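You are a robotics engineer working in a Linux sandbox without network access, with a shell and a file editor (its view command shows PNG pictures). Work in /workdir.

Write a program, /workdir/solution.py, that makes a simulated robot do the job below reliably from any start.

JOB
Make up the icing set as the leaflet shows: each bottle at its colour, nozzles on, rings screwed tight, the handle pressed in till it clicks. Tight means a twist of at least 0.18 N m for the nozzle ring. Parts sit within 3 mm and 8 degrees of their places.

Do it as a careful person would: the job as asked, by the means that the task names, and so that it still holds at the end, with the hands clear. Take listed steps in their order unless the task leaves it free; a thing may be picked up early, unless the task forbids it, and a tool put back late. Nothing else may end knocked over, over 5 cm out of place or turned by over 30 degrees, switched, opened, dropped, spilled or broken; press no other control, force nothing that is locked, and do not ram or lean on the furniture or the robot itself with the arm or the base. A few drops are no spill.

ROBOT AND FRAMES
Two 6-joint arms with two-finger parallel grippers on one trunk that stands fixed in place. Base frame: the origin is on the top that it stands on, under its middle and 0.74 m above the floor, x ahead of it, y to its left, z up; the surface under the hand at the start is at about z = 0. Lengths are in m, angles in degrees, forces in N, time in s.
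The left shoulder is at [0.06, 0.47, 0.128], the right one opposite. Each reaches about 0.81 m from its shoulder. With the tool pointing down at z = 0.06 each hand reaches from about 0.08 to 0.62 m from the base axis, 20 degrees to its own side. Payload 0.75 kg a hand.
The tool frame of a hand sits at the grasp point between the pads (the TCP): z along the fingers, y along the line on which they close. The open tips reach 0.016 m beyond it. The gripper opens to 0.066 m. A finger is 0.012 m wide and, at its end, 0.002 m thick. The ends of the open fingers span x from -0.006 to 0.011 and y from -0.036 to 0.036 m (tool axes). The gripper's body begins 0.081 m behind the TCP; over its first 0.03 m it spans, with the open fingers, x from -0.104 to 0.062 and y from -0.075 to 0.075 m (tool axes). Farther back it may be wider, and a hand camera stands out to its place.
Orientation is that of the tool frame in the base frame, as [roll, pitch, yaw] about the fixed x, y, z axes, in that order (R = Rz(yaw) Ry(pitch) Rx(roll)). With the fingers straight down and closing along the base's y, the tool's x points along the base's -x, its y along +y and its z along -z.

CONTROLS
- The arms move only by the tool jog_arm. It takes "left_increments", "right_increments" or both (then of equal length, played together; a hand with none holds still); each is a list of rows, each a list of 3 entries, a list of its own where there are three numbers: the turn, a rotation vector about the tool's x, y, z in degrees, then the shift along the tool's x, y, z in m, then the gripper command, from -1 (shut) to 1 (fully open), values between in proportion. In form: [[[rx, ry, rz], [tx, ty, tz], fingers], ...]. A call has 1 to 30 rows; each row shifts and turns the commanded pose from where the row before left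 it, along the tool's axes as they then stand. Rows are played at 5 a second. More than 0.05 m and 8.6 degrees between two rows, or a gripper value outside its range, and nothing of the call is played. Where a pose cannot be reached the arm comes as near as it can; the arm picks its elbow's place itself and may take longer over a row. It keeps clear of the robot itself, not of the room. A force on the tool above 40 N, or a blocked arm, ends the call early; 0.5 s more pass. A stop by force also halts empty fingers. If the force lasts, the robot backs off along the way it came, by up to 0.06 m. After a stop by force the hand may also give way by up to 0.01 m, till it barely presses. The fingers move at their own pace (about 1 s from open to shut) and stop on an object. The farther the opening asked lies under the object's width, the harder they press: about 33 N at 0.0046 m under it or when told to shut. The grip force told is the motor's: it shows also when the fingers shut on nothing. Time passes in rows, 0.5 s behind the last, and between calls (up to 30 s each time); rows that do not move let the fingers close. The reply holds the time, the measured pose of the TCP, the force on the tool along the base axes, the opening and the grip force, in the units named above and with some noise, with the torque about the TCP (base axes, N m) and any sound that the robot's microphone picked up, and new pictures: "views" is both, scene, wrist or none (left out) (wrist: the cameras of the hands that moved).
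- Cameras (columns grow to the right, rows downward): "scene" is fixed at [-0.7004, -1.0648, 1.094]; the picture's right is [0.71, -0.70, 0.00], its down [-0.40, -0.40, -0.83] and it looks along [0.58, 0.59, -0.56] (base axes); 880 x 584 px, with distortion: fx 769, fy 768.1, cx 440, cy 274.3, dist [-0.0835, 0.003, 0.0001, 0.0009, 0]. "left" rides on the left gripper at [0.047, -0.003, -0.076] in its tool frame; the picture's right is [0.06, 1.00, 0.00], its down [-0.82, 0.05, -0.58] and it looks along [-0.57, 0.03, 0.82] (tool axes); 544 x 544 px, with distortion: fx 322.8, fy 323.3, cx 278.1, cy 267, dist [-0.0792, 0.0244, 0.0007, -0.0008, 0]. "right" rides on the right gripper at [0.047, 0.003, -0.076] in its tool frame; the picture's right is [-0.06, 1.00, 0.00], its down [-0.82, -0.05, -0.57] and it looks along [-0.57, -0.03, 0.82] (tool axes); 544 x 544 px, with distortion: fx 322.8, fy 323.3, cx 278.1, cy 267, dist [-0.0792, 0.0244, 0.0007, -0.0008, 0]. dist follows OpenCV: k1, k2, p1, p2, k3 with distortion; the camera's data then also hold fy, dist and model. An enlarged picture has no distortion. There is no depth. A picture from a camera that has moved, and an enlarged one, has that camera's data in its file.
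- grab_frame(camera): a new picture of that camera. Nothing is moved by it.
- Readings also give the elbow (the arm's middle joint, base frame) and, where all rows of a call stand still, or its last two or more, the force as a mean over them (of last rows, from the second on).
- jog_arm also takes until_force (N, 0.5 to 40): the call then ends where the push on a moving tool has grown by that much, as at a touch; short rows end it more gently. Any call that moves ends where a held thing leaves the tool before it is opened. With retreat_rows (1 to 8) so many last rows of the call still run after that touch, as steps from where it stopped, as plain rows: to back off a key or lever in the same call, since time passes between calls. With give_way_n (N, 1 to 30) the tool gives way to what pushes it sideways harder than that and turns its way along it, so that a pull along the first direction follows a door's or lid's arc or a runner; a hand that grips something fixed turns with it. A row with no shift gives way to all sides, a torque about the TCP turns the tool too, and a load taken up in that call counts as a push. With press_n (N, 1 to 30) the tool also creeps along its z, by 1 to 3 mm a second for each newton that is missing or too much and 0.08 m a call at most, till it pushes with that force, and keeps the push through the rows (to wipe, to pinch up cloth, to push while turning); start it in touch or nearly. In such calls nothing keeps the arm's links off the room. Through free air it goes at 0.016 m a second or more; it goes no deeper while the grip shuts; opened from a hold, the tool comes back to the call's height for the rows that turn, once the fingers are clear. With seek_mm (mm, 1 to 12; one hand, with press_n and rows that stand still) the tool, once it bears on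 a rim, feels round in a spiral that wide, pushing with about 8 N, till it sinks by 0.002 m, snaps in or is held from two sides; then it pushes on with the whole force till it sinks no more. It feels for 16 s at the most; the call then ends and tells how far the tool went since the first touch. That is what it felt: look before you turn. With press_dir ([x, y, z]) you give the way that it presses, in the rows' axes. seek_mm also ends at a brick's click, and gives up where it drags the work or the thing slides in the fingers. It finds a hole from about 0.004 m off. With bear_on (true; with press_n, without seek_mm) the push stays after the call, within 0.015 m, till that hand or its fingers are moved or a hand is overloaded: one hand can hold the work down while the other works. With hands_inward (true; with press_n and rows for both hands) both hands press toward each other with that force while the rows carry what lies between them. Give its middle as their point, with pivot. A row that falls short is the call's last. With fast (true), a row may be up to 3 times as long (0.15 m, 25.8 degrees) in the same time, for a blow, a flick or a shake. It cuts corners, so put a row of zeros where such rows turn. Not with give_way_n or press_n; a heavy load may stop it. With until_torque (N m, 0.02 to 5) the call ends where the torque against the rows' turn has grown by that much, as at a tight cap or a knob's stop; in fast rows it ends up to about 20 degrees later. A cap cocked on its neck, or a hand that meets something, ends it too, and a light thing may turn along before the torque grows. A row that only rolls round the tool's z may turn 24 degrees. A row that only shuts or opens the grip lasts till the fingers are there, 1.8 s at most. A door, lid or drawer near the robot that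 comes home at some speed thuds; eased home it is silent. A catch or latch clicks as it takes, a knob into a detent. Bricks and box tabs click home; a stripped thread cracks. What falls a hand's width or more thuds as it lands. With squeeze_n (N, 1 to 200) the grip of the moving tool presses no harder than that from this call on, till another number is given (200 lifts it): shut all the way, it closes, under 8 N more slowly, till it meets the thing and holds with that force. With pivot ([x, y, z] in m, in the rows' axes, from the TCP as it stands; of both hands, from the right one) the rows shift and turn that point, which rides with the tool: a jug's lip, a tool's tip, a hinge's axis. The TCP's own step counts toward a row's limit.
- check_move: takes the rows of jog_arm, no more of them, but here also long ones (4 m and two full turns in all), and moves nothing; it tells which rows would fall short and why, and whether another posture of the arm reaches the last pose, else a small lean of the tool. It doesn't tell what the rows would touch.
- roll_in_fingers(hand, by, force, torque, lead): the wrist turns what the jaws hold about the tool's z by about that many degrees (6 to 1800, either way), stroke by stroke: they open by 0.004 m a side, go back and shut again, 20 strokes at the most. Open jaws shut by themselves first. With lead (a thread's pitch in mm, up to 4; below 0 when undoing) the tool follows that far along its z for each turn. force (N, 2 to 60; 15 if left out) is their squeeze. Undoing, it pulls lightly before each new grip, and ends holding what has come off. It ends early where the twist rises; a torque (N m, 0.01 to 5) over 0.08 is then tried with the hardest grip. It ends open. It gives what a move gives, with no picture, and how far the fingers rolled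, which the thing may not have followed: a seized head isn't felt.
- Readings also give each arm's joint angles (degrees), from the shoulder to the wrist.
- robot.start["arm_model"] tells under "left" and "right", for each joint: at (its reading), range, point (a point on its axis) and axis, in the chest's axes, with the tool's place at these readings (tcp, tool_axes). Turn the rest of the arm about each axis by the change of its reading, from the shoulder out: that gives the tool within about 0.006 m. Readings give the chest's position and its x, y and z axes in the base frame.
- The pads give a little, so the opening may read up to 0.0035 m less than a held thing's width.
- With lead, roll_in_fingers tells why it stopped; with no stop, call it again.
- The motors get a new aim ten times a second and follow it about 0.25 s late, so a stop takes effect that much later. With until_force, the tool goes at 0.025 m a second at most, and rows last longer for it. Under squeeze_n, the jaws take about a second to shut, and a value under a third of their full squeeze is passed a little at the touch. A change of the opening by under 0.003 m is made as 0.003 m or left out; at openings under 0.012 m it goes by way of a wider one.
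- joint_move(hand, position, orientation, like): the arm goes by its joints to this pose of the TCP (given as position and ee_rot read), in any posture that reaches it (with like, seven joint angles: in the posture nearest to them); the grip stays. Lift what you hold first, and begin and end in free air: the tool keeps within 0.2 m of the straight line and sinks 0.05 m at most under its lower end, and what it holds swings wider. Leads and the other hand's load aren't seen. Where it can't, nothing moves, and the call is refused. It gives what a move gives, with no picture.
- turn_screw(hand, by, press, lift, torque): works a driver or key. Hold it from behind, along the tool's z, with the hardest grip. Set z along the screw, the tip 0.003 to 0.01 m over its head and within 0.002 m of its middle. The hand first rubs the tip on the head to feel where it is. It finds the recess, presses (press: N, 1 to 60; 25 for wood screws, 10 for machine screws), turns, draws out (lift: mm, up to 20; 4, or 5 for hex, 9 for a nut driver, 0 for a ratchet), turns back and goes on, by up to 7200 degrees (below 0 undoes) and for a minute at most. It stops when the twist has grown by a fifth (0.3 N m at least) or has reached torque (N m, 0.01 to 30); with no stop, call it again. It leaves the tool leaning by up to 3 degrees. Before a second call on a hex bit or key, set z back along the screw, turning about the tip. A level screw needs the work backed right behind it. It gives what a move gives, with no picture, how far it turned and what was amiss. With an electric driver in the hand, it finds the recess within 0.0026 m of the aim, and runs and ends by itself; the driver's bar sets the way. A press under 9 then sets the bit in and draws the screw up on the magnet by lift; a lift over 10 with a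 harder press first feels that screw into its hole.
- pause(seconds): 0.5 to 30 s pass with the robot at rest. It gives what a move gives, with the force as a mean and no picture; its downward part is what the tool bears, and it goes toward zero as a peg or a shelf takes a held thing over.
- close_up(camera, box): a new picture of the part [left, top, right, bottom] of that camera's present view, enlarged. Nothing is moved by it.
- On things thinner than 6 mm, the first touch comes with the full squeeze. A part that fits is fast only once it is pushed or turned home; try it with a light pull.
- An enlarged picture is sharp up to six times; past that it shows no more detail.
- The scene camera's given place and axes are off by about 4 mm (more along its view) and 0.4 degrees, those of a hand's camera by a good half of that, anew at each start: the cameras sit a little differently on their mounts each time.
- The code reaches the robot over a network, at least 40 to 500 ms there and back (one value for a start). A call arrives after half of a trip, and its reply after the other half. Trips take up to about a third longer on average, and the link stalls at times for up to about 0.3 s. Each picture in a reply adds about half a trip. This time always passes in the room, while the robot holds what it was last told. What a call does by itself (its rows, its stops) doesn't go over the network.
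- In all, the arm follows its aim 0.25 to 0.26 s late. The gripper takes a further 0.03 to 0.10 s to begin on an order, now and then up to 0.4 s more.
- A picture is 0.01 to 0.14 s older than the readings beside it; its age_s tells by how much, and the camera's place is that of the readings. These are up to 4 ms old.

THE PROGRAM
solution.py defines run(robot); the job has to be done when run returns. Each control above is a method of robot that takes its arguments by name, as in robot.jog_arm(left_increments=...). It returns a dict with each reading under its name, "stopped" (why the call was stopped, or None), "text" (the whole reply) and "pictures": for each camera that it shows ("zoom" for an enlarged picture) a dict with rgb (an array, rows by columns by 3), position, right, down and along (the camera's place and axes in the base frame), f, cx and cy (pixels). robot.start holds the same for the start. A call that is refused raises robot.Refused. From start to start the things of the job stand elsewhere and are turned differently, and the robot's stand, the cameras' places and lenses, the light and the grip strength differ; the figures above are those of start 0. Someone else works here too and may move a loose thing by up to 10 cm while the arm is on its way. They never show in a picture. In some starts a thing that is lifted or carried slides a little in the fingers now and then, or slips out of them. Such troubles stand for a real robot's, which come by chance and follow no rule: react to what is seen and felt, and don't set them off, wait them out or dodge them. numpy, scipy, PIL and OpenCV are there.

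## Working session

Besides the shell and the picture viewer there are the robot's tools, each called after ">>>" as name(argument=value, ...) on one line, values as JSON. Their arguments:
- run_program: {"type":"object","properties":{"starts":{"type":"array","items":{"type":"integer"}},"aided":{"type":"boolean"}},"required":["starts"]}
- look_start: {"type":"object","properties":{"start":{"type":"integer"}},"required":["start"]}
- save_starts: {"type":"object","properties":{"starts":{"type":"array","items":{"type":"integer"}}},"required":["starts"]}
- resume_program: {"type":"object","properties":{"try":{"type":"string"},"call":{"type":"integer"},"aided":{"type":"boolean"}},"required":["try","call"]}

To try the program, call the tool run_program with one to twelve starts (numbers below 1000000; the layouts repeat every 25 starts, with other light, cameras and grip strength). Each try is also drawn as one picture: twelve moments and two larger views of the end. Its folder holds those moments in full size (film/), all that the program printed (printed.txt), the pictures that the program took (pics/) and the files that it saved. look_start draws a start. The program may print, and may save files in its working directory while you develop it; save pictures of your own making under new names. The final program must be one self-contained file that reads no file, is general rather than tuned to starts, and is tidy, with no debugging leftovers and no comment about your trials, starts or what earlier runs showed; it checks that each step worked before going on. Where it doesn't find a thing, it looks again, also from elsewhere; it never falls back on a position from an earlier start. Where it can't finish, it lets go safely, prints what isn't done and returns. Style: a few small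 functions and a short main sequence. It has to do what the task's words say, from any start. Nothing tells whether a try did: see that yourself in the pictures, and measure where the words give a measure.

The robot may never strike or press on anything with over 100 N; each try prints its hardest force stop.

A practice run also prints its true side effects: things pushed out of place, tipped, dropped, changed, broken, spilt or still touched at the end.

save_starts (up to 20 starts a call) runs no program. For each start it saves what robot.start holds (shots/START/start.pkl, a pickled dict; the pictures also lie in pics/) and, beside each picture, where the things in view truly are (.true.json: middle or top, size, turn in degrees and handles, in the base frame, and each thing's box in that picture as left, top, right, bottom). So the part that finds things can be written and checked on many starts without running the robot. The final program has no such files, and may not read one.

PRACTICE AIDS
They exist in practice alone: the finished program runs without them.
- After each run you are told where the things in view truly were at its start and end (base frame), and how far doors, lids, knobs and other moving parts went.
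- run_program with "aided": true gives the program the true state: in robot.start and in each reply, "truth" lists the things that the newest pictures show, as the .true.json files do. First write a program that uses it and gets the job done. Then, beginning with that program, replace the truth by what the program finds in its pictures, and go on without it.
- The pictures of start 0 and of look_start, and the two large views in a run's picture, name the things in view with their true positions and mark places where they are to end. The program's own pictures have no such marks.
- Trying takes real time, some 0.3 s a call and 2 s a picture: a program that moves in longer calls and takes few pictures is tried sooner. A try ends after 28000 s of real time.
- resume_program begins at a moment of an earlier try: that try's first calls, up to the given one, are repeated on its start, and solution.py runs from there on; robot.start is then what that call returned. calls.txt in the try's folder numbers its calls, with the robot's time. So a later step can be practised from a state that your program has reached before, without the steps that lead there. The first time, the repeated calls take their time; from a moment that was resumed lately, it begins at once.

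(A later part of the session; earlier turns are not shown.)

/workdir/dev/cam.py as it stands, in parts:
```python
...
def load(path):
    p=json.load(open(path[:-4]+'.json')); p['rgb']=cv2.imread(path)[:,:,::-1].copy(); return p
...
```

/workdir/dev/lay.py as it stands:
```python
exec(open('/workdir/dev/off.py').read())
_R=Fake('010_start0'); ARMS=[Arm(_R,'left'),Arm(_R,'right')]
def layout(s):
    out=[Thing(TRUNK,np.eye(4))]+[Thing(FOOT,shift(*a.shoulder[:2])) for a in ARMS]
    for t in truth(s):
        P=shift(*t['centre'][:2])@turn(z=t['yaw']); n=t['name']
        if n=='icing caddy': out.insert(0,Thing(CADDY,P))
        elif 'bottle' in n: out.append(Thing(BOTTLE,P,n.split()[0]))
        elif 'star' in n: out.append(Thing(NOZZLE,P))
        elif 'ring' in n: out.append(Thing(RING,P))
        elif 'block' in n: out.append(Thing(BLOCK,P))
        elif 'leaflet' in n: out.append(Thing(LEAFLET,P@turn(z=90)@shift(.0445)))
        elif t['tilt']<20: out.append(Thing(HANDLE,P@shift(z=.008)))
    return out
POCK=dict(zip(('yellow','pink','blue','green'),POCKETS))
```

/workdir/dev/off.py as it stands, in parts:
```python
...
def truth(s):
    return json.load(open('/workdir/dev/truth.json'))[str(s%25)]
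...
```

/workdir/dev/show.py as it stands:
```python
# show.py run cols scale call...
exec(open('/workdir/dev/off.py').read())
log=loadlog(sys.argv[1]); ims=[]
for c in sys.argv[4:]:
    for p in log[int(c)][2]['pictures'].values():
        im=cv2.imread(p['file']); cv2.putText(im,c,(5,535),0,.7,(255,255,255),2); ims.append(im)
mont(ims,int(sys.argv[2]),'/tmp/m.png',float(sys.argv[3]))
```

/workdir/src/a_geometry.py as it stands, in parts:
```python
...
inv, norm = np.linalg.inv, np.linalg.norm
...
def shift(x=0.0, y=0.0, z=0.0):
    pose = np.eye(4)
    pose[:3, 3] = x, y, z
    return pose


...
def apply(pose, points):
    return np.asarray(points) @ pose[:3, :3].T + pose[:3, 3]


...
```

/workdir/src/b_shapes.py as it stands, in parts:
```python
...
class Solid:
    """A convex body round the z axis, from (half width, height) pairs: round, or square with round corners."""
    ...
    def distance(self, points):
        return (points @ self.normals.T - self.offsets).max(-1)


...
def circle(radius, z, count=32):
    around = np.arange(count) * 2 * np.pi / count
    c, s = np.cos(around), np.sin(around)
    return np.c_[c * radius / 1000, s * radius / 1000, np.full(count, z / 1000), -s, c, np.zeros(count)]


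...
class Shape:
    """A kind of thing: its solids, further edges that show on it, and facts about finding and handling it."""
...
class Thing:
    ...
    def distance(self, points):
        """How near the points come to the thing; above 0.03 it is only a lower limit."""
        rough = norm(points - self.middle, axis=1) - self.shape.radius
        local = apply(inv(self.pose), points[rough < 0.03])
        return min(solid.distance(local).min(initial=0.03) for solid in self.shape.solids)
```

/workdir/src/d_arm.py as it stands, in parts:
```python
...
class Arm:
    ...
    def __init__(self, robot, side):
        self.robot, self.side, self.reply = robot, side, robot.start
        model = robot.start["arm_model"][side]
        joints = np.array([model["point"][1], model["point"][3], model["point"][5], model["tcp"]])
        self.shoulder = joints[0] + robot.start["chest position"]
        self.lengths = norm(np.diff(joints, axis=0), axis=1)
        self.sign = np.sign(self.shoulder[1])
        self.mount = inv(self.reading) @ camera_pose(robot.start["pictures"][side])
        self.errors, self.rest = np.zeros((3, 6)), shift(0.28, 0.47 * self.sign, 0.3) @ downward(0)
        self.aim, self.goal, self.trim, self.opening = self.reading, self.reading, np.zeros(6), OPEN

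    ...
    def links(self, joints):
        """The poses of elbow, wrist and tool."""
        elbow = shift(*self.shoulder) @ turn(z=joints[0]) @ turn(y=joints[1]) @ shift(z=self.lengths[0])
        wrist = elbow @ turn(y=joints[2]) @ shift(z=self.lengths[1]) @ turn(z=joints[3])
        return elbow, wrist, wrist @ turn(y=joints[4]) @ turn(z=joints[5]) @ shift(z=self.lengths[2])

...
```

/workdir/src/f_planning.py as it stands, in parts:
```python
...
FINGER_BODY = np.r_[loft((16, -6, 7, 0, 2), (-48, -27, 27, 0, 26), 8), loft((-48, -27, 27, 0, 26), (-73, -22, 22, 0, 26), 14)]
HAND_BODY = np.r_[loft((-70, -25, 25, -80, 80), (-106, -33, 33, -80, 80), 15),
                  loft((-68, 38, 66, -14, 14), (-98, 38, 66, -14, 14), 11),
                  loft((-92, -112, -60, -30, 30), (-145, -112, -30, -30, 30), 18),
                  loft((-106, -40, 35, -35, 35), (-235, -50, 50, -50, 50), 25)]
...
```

View /tmp/m.png

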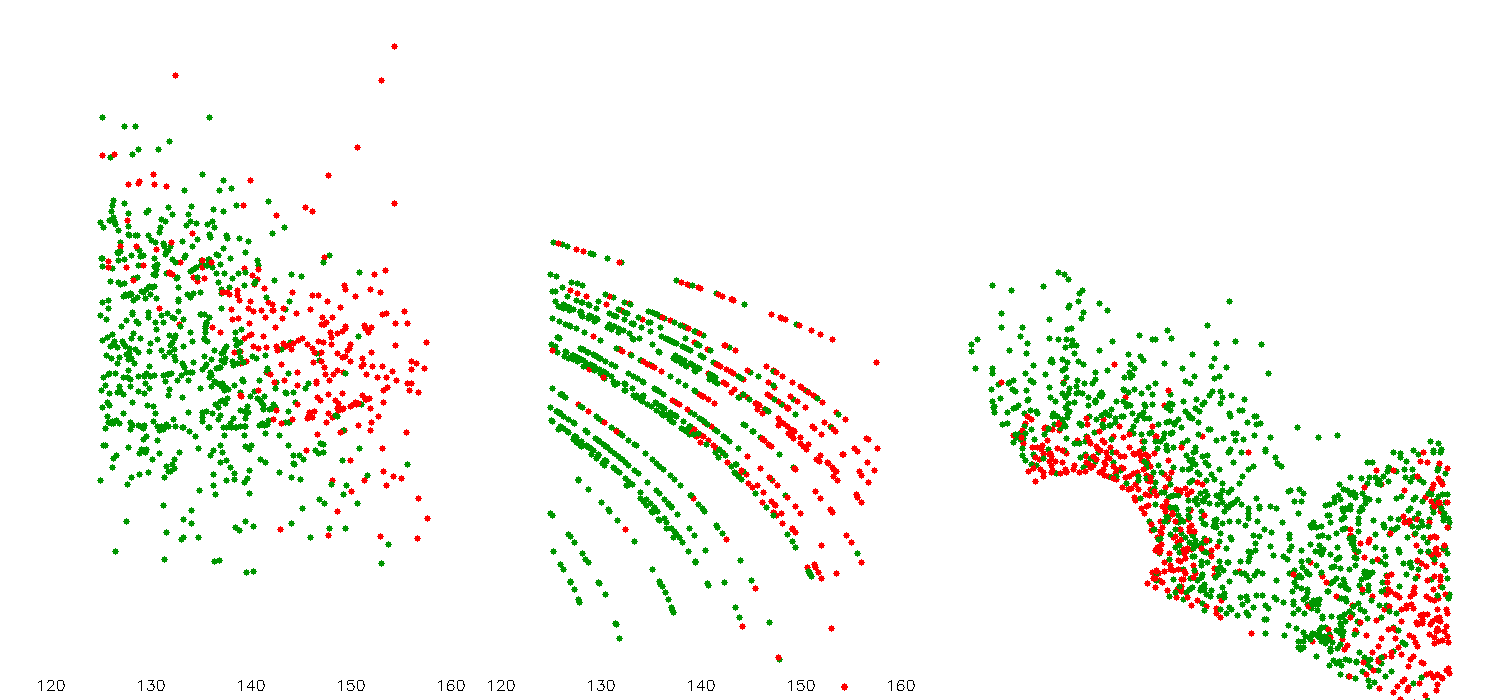

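```bash
cd /workdir && cat > /tmp/t.py <<'E'
exec(open('/workdir/dev/lay.py').read())
import re, collections
O=sum([pickle.load(open(f'runs/018_start{s}/probe.pkl','rb')) for s in (0,6)],[])
print(collections.Counter(re.findall(r'\(row \d+: ([^;]*);',o[4])[0] for o in O if 'short by' in o[4]))
print({k:v for k,v in _R.start['arm_model']['left'].items() if k in('range',)})
img=np.full((700,1500,3),255,np.uint8); J5=[]
for side,p,j,n,t in O:
    a=ARMS[side=='right']
    if 'at its end' in t:
        first=int(re.findall(r'row (\d+)',t)[0]); 
        if first==n: J5.append((re.findall(r'joint (\d)',t)[0],j.round()))
        continue
    bad='short by' in t; c=(0,0,255) if bad else (0,150,0)
    if bad and str(n) not in re.findall(r'\d+',t.split('(')[0]): continue
    finger = FINGER_BODY + [0, .033, 0]; P = apply(p, np.r_[finger, finger * [1, -1, 1], HAND_BODY])
    e=a.links(j)[0][:3,3]; u=np.linspace(a.shoulder,e,20)
    du=norm(P[:,None]-u,axis=2).min(); db=norm(P[:,None]-np.linspace(a.shoulder,a.shoulder*[1,1,0],10),axis=2).min()
    if norm(p[:2,3])>.25: cv2.circle(img,(int(du*3000),int(700-db*3000)),3,c,-1)
    else:
        k=norm(P[:,:2],axis=1); d0=k[P[:,2]<.13].min(initial=.2); d1=k.min()
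        cv2.circle(img,(int(800+d0*3000),int(700-d1*3000)),3,c,-1)
for b in range(0,21,2):
    cv2.putText(img,str(b),(b*30-5,690),0,.4,0); cv2.putText(img,str(b),(800+b*30-5,690),0,.4,0); cv2.putText(img,str(b),(0,705-b*30),0,.4,0); cv2.putText(img,str(b),(780,705-b*30),0,.4,0)
cv2.imwrite('/tmp/m.png',img); print(J5[:12])
ok=np.array([o[2] for o in O if 'short by' not in o[4]]); print(ok.min(0),ok.max(0))
E
python3 /tmp/t.py
```

```text
Counter({"the arm would meet the robot's body": 309, 'joint 5 at its end (1 is at the shoulder)': 130, 'joint 5, 6 at its end (1 is at the shoulder)': 3})
{'range': [[-175.0, 175.0], [-104.0, 70.0], [0.0, 0.0], [2.0, 178.0], [-175.0, 175.0], [-105.0, 126.0], [-175.0, 175.0]]}
[]
[-166.6  -61.8   24.7 -103.8   15.5 -167.8] [163.9  46.6 155.8 103.  121.9 167. ]
```

View /tmp/m.png

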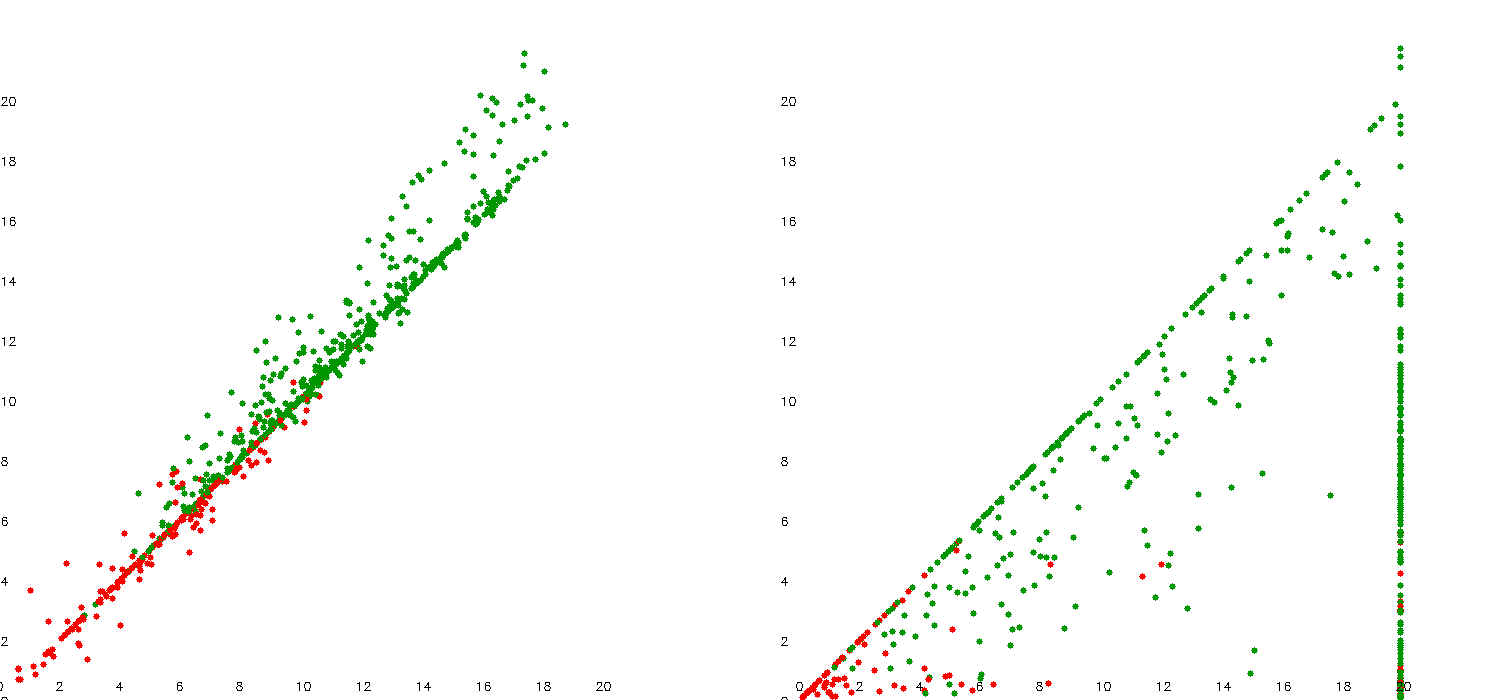

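```bash
cd /workdir && cat > /tmp/t.py <<'E'
exec(open('/workdir/dev/lay.py').read())
import re
O=sum([pickle.load(open(f'runs/018_start{s}/probe.pkl','rb')) for s in (0,6)],[])
D=[]
for side,p,j,n,t in O:
    a=ARMS[side=='right']
    if 'at its end' in t: continue
    bad='short by' in t
    if bad and str(n) not in re.findall(r'\d+',t.split('(')[0]): continue
    finger = FINGER_BODY + [0, .033, 0]; P = apply(p, np.r_[finger, finger * [1, -1, 1], HAND_BODY])
    D.append((a,p,P,bad,norm(p[:2,3])>.25))
for prof in ([(70,20),(60,160)],[(80,20),(80,160)],[(85,20),(85,160),(60,200)],[(90,20),(90,150),(60,200)],[(100,20),(80,150),(60,200)],[(105,20),(85,150),(60,200)]):
    F=Shape('f',[Solid([(106, 0), (106, 20)]),Solid(prof)])
    d=np.array([(Thing(F,shift(*a.shoulder[:2])).distance(P),bad) for a,p,P,bad,far in D if far])
    print(prof,'bad passed',((d[:,0]>.003)&(d[:,1]>0)).sum(),'good refused',((d[:,0]<=.003)&(d[:,1]==0)).sum(),np.sort(d[d[:,1]>0,0])[-6:]*1000)
for prof in ([(52,0),(52,95)],[(55,0),(55,200)],[(55,0),(55,160)]):
    F=Shape('f',[Solid(prof),Solid([(25,95),(25,500)])])
    d=np.array([(Thing(F,np.eye(4)).distance(P),bad) for a,p,P,bad,far in D if not far])
    print(prof,'bad passed',((d[:,0]>.003)&(d[:,1]>0)).sum(),'good refused',((d[:,0]<=.003)&(d[:,1]==0)).sum(),np.sort(d[d[:,1]>0,0])[-6:]*1000)
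for s in range(25):
    print(s,[(t['centre'],t['yaw'],t['tilt'],t.get('size')) for t in truth(s) if t['name']=='caddy handle'],[t['centre'][:2] for t in truth(s) if 'block' in t['name']])
E
python3 /tmp/t.py; python3 dev/show.py 017_start6 2 1 3 14
```

```text
[(70, 20), (60, 160)] bad passed 57 good refused 36 [23.1 23.1 23.6 24.4 27.3 30. ]
[(80, 20), (80, 160)] bad passed 29 good refused 83 [20.1 20.5 21.  23.1 23.1 30. ]
[(85, 20), (85, 160), (60, 200)] bad passed 17 good refused 126 [16.1 16.2 16.4 20.6 22.3 30. ]
[(90, 20), (90, 150), (60, 200)] bad passed 11 good refused 142 [11.2 11.4 13.1 15.6 17.3 27.4]
[(100, 20), (80, 150), (60, 200)] bad passed 13 good refused 113 [12.4 13.1 13.4 13.6 13.9 30. ]
[(105, 20), (85, 150), (60, 200)] bad passed 8 good refused 129 [ 7.4  8.5  8.7  8.9 13.1 26.2]
[(52, 0), (52, 95)] bad passed 12 good refused 81 [17.1 20.1 20.2 27.6 30.  30. ]
[(55, 0), (55, 200)] bad passed 7 good refused 119 [ 5.4  6.1 17.1 27.2 30.  30. ]
[(55, 0), (55, 160)] bad passed 11 good refused 109 [15.5 17.1 20.  27.4 30.  30. ]
0 [([0.125, 0.255, 0.012], 32.0, 86, [0.03, 0.03, 0.132])] [[0.139, 0.215]]
1 [([0.401, 0.278, 0.012], 65.0, 86, [0.03, 0.03, 0.132])] [[0.28, 0.24]]
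2 [([0.232, 0.229, 0.074], -91.0, 0, [0.03, 0.03, 0.132])] [[0.232, 0.229]]
3 [([0.224, 0.404, 0.074], -86.0, 0, [0.03, 0.03, 0.132])] [[0.224, 0.404]]
4 [([0.297, 0.336, 0.012], 124.0, 86, [0.03, 0.03, 0.132])] [[0.28, 0.39]]
5 [([0.284, 0.303, 0.074], -86.0, 0, [0.03, 0.03, 0.132])] [[0.284, 0.303]]
6 [([0.223, 0.281, 0.012], -103.0, 86, [0.03, 0.03, 0.132])] [[0.23, 0.34]]
7 [([0.383, 0.386, 0.012], 63.0, 86, [0.03, 0.03, 0.132])] [[0.28, 0.29]]
8 [([0.356, 0.362, 0.012], 175.0, 86, [0.03, 0.03, 0.132])] [[0.23, 0.34]]
9 [([0.297, 0.353, 0.012], 65.0, 86, [0.03, 0.03, 0.132])] [[0.28, 0.24]]
10 [([0.228, 0.331, 0.012], 79.0, 86, [0.03, 0.03, 0.132])] [[0.255, 0.36]]
11 [([0.282, 0.428, 0.074], -119.0, 0, [0.03, 0.03, 0.132])] [[0.282, 0.428]]
12 [([0.376, 0.288, 0.012], -147.0, 86, [0.03, 0.03, 0.132])] [[0.28, 0.29]]
13 [([0.265, 0.486, 0.012], 115.0, 86, [0.03, 0.03, 0.132])] [[0.28, 0.39]]
14 [([0.334, 0.412, 0.012], -158.0, 86, [0.03, 0.03, 0.132])] [[0.28, 0.39]]
15 [([0.316, 0.391, 0.012], 113.0, 86, [0.03, 0.03, 0.132])] [[0.28, 0.29]]
16 [([0.307, 0.339, 0.012], -133.0, 86, [0.03, 0.03, 0.132])] [[0.23, 0.34]]
17 [([0.259, 0.531, 0.012], -169.0, 86, [0.03, 0.03, 0.132])] [[0.23, 0.44]]
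18 [([0.169, 0.338, 0.074], -121.0, 0, [0.03, 0.03, 0.132])] [[0.169, 0.338]]
19 [([0.27, 0.484, 0.012], 81.0, 86, [0.03, 0.03, 0.132])] [[0.28, 0.39]]
20 [([0.348, 0.509, 0.012], 28.0, 86, [0.03, 0.03, 0.132])] [[0.23, 0.44]]
21 [([0.332, 0.322, 0.012], 76.0, 86, [0.03, 0.03, 0.132])] [[0.28, 0.34]]
22 [([0.203, 0.354, 0.074], -64.0, 0, [0.03, 0.03, 0.132])] [[0.203, 0.354]]
23 [([0.374, 0.348, 0.012], 55.0, 86, [0.03, 0.03, 0.132])] [[0.18, 0.29]]
24 [([0.17, 0.351, 0.012], 117.0, 86, [0.03, 0.03, 0.132])] [[0.199, 0.319]]
```

View /tmp/m.png

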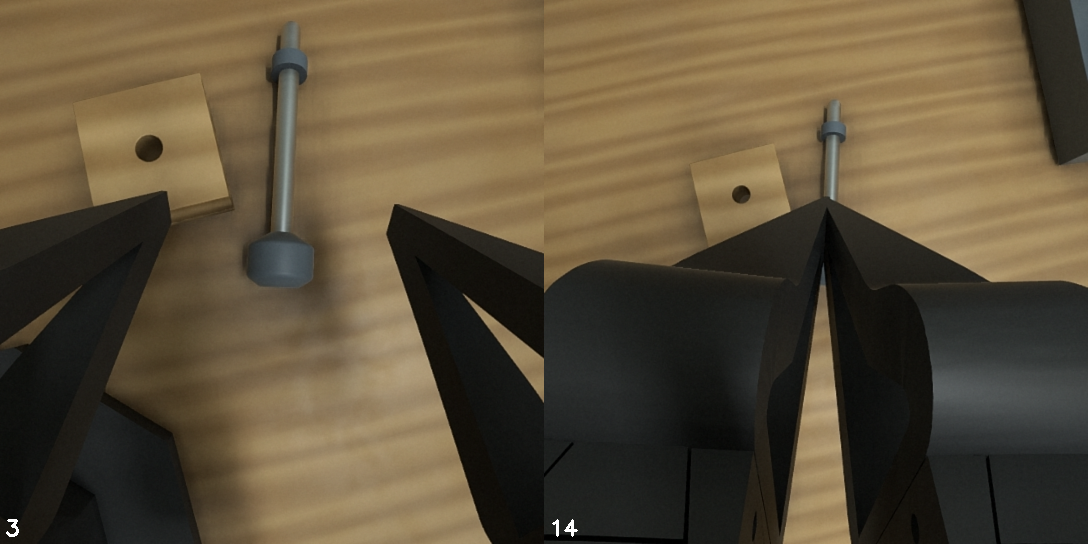

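```bash
cd /workdir && cat > /tmp/t.py <<'E'
exec(open('/workdir/dev/lay.py').read())
import re, collections
O=sum([pickle.load(open(f'runs/018_start{s}/probe.pkl','rb')) for s in (0,6)],[])
C=collections.Counter()
for side,p,j,n,t in O:
    if 'short by' not in t: continue
    rows=list(map(int,re.findall(r'\d+',t.split('(')[0])))
    C[('body' if 'body' in t else 'joint', 'only last' if rows==[n] else 'last' if n in rows else 'not last', 'another' if 'another' in t else 'no clear' if 'no clear' in t else '-')]+=1
print(*C.items(),sep='\n')
print([ (o[3],o[4]) for o in O if 'joint 5' in o[4]][:4])
D=[]
for side,p,j,n,t in O:
    a=ARMS[side=='right']
    if 'at its end' in t or norm(p[:2,3])<.25: continue
    bad='short by' in t
    if bad and str(n) not in re.findall(r'\d+',t.split('(')[0]): continue
    D.append((shift(*-a.shoulder[:2])@p,bad))
T=np.array([d[0] for d in D]); y=np.array([d[1] for d in D])
res=[]
for z in np.arange(-.2,0.01,.01):
  for x in np.arange(-.04,.041,.01):
    c=T@np.array([x,0,z,1])
    for top in (.05,.08,.1,.13,.16,.2):
        d=norm(np.c_[c[:,:2],np.maximum(c[:,2]-top,0)],axis=1); thr=np.sort(d[y])[-3]
        res.append((((d<=thr)&~y).sum(),round(x,2),round(z,2),top,round(thr,3),round(d[y].max(),3)))
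print(*sorted(res)[:5],y.sum(),len(y),sep='\n')
E
python3 /tmp/t.py
```

```text
(('body', 'only last', 'no clear'), 246)
(('joint', 'last', 'no clear'), 65)
(('body', 'last', 'no clear'), 50)
(('joint', 'last', 'another'), 29)
(('joint', 'not last', 'another'), 39)
(('body', 'last', 'another'), 5)
(('body', 'only last', 'another'), 6)
(('body', 'not last', 'another'), 2)
[(9, 'right hand would fall short: row 7, 8, 9 (row 7: joint 5 at its end (1 is at the shoulder); short by 0.011 m and 2.0 degrees; no clear posture reaches the last pose from here; it does with the tool turned by [5.0, -26.0, 15.0] degrees about the base axes)'), (11, 'left hand would fall short: row 9, 10, 11 (row 9: joint 5 at its end (1 is at the shoulder); short by 0.032 m and 17.0 degrees; another posture of the arm reaches the last pose)'), (5, 'right hand would fall short: row 3, 4, 5 (row 3: joint 5 at its end (1 is at the shoulder); short by 0.041 m and 9.0 degrees; no clear posture reaches the last pose from here)'), (4, 'right hand would fall short: row 3, 4 (row 3: joint 5 at its end (1 is at the shoulder); short by 0.024 m and 5.0 degrees; no clear posture reaches the last pose from here)')]
(np.int64(98), np.float64(-0.01), np.float64(-0.11), 0.05, np.float64(0.207), np.float64(0.217))
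(np.int64(99), np.float64(-0.01), np.float64(-0.12), 0.05, np.float64(0.212), np.float64(0.225))
(np.int64(106), np.float64(-0.01), np.float64(-0.13), 0.05, np.float64(0.218), np.float64(0.233))
(np.int64(115), np.float64(-0.02), np.float64(-0.1), 0.05, np.float64(0.206), np.float64(0.214))
(np.int64(116), np.float64(0.0), np.float64(-0.13), 0.05, np.float64(0.22), np.float64(0.229))
207
754
```

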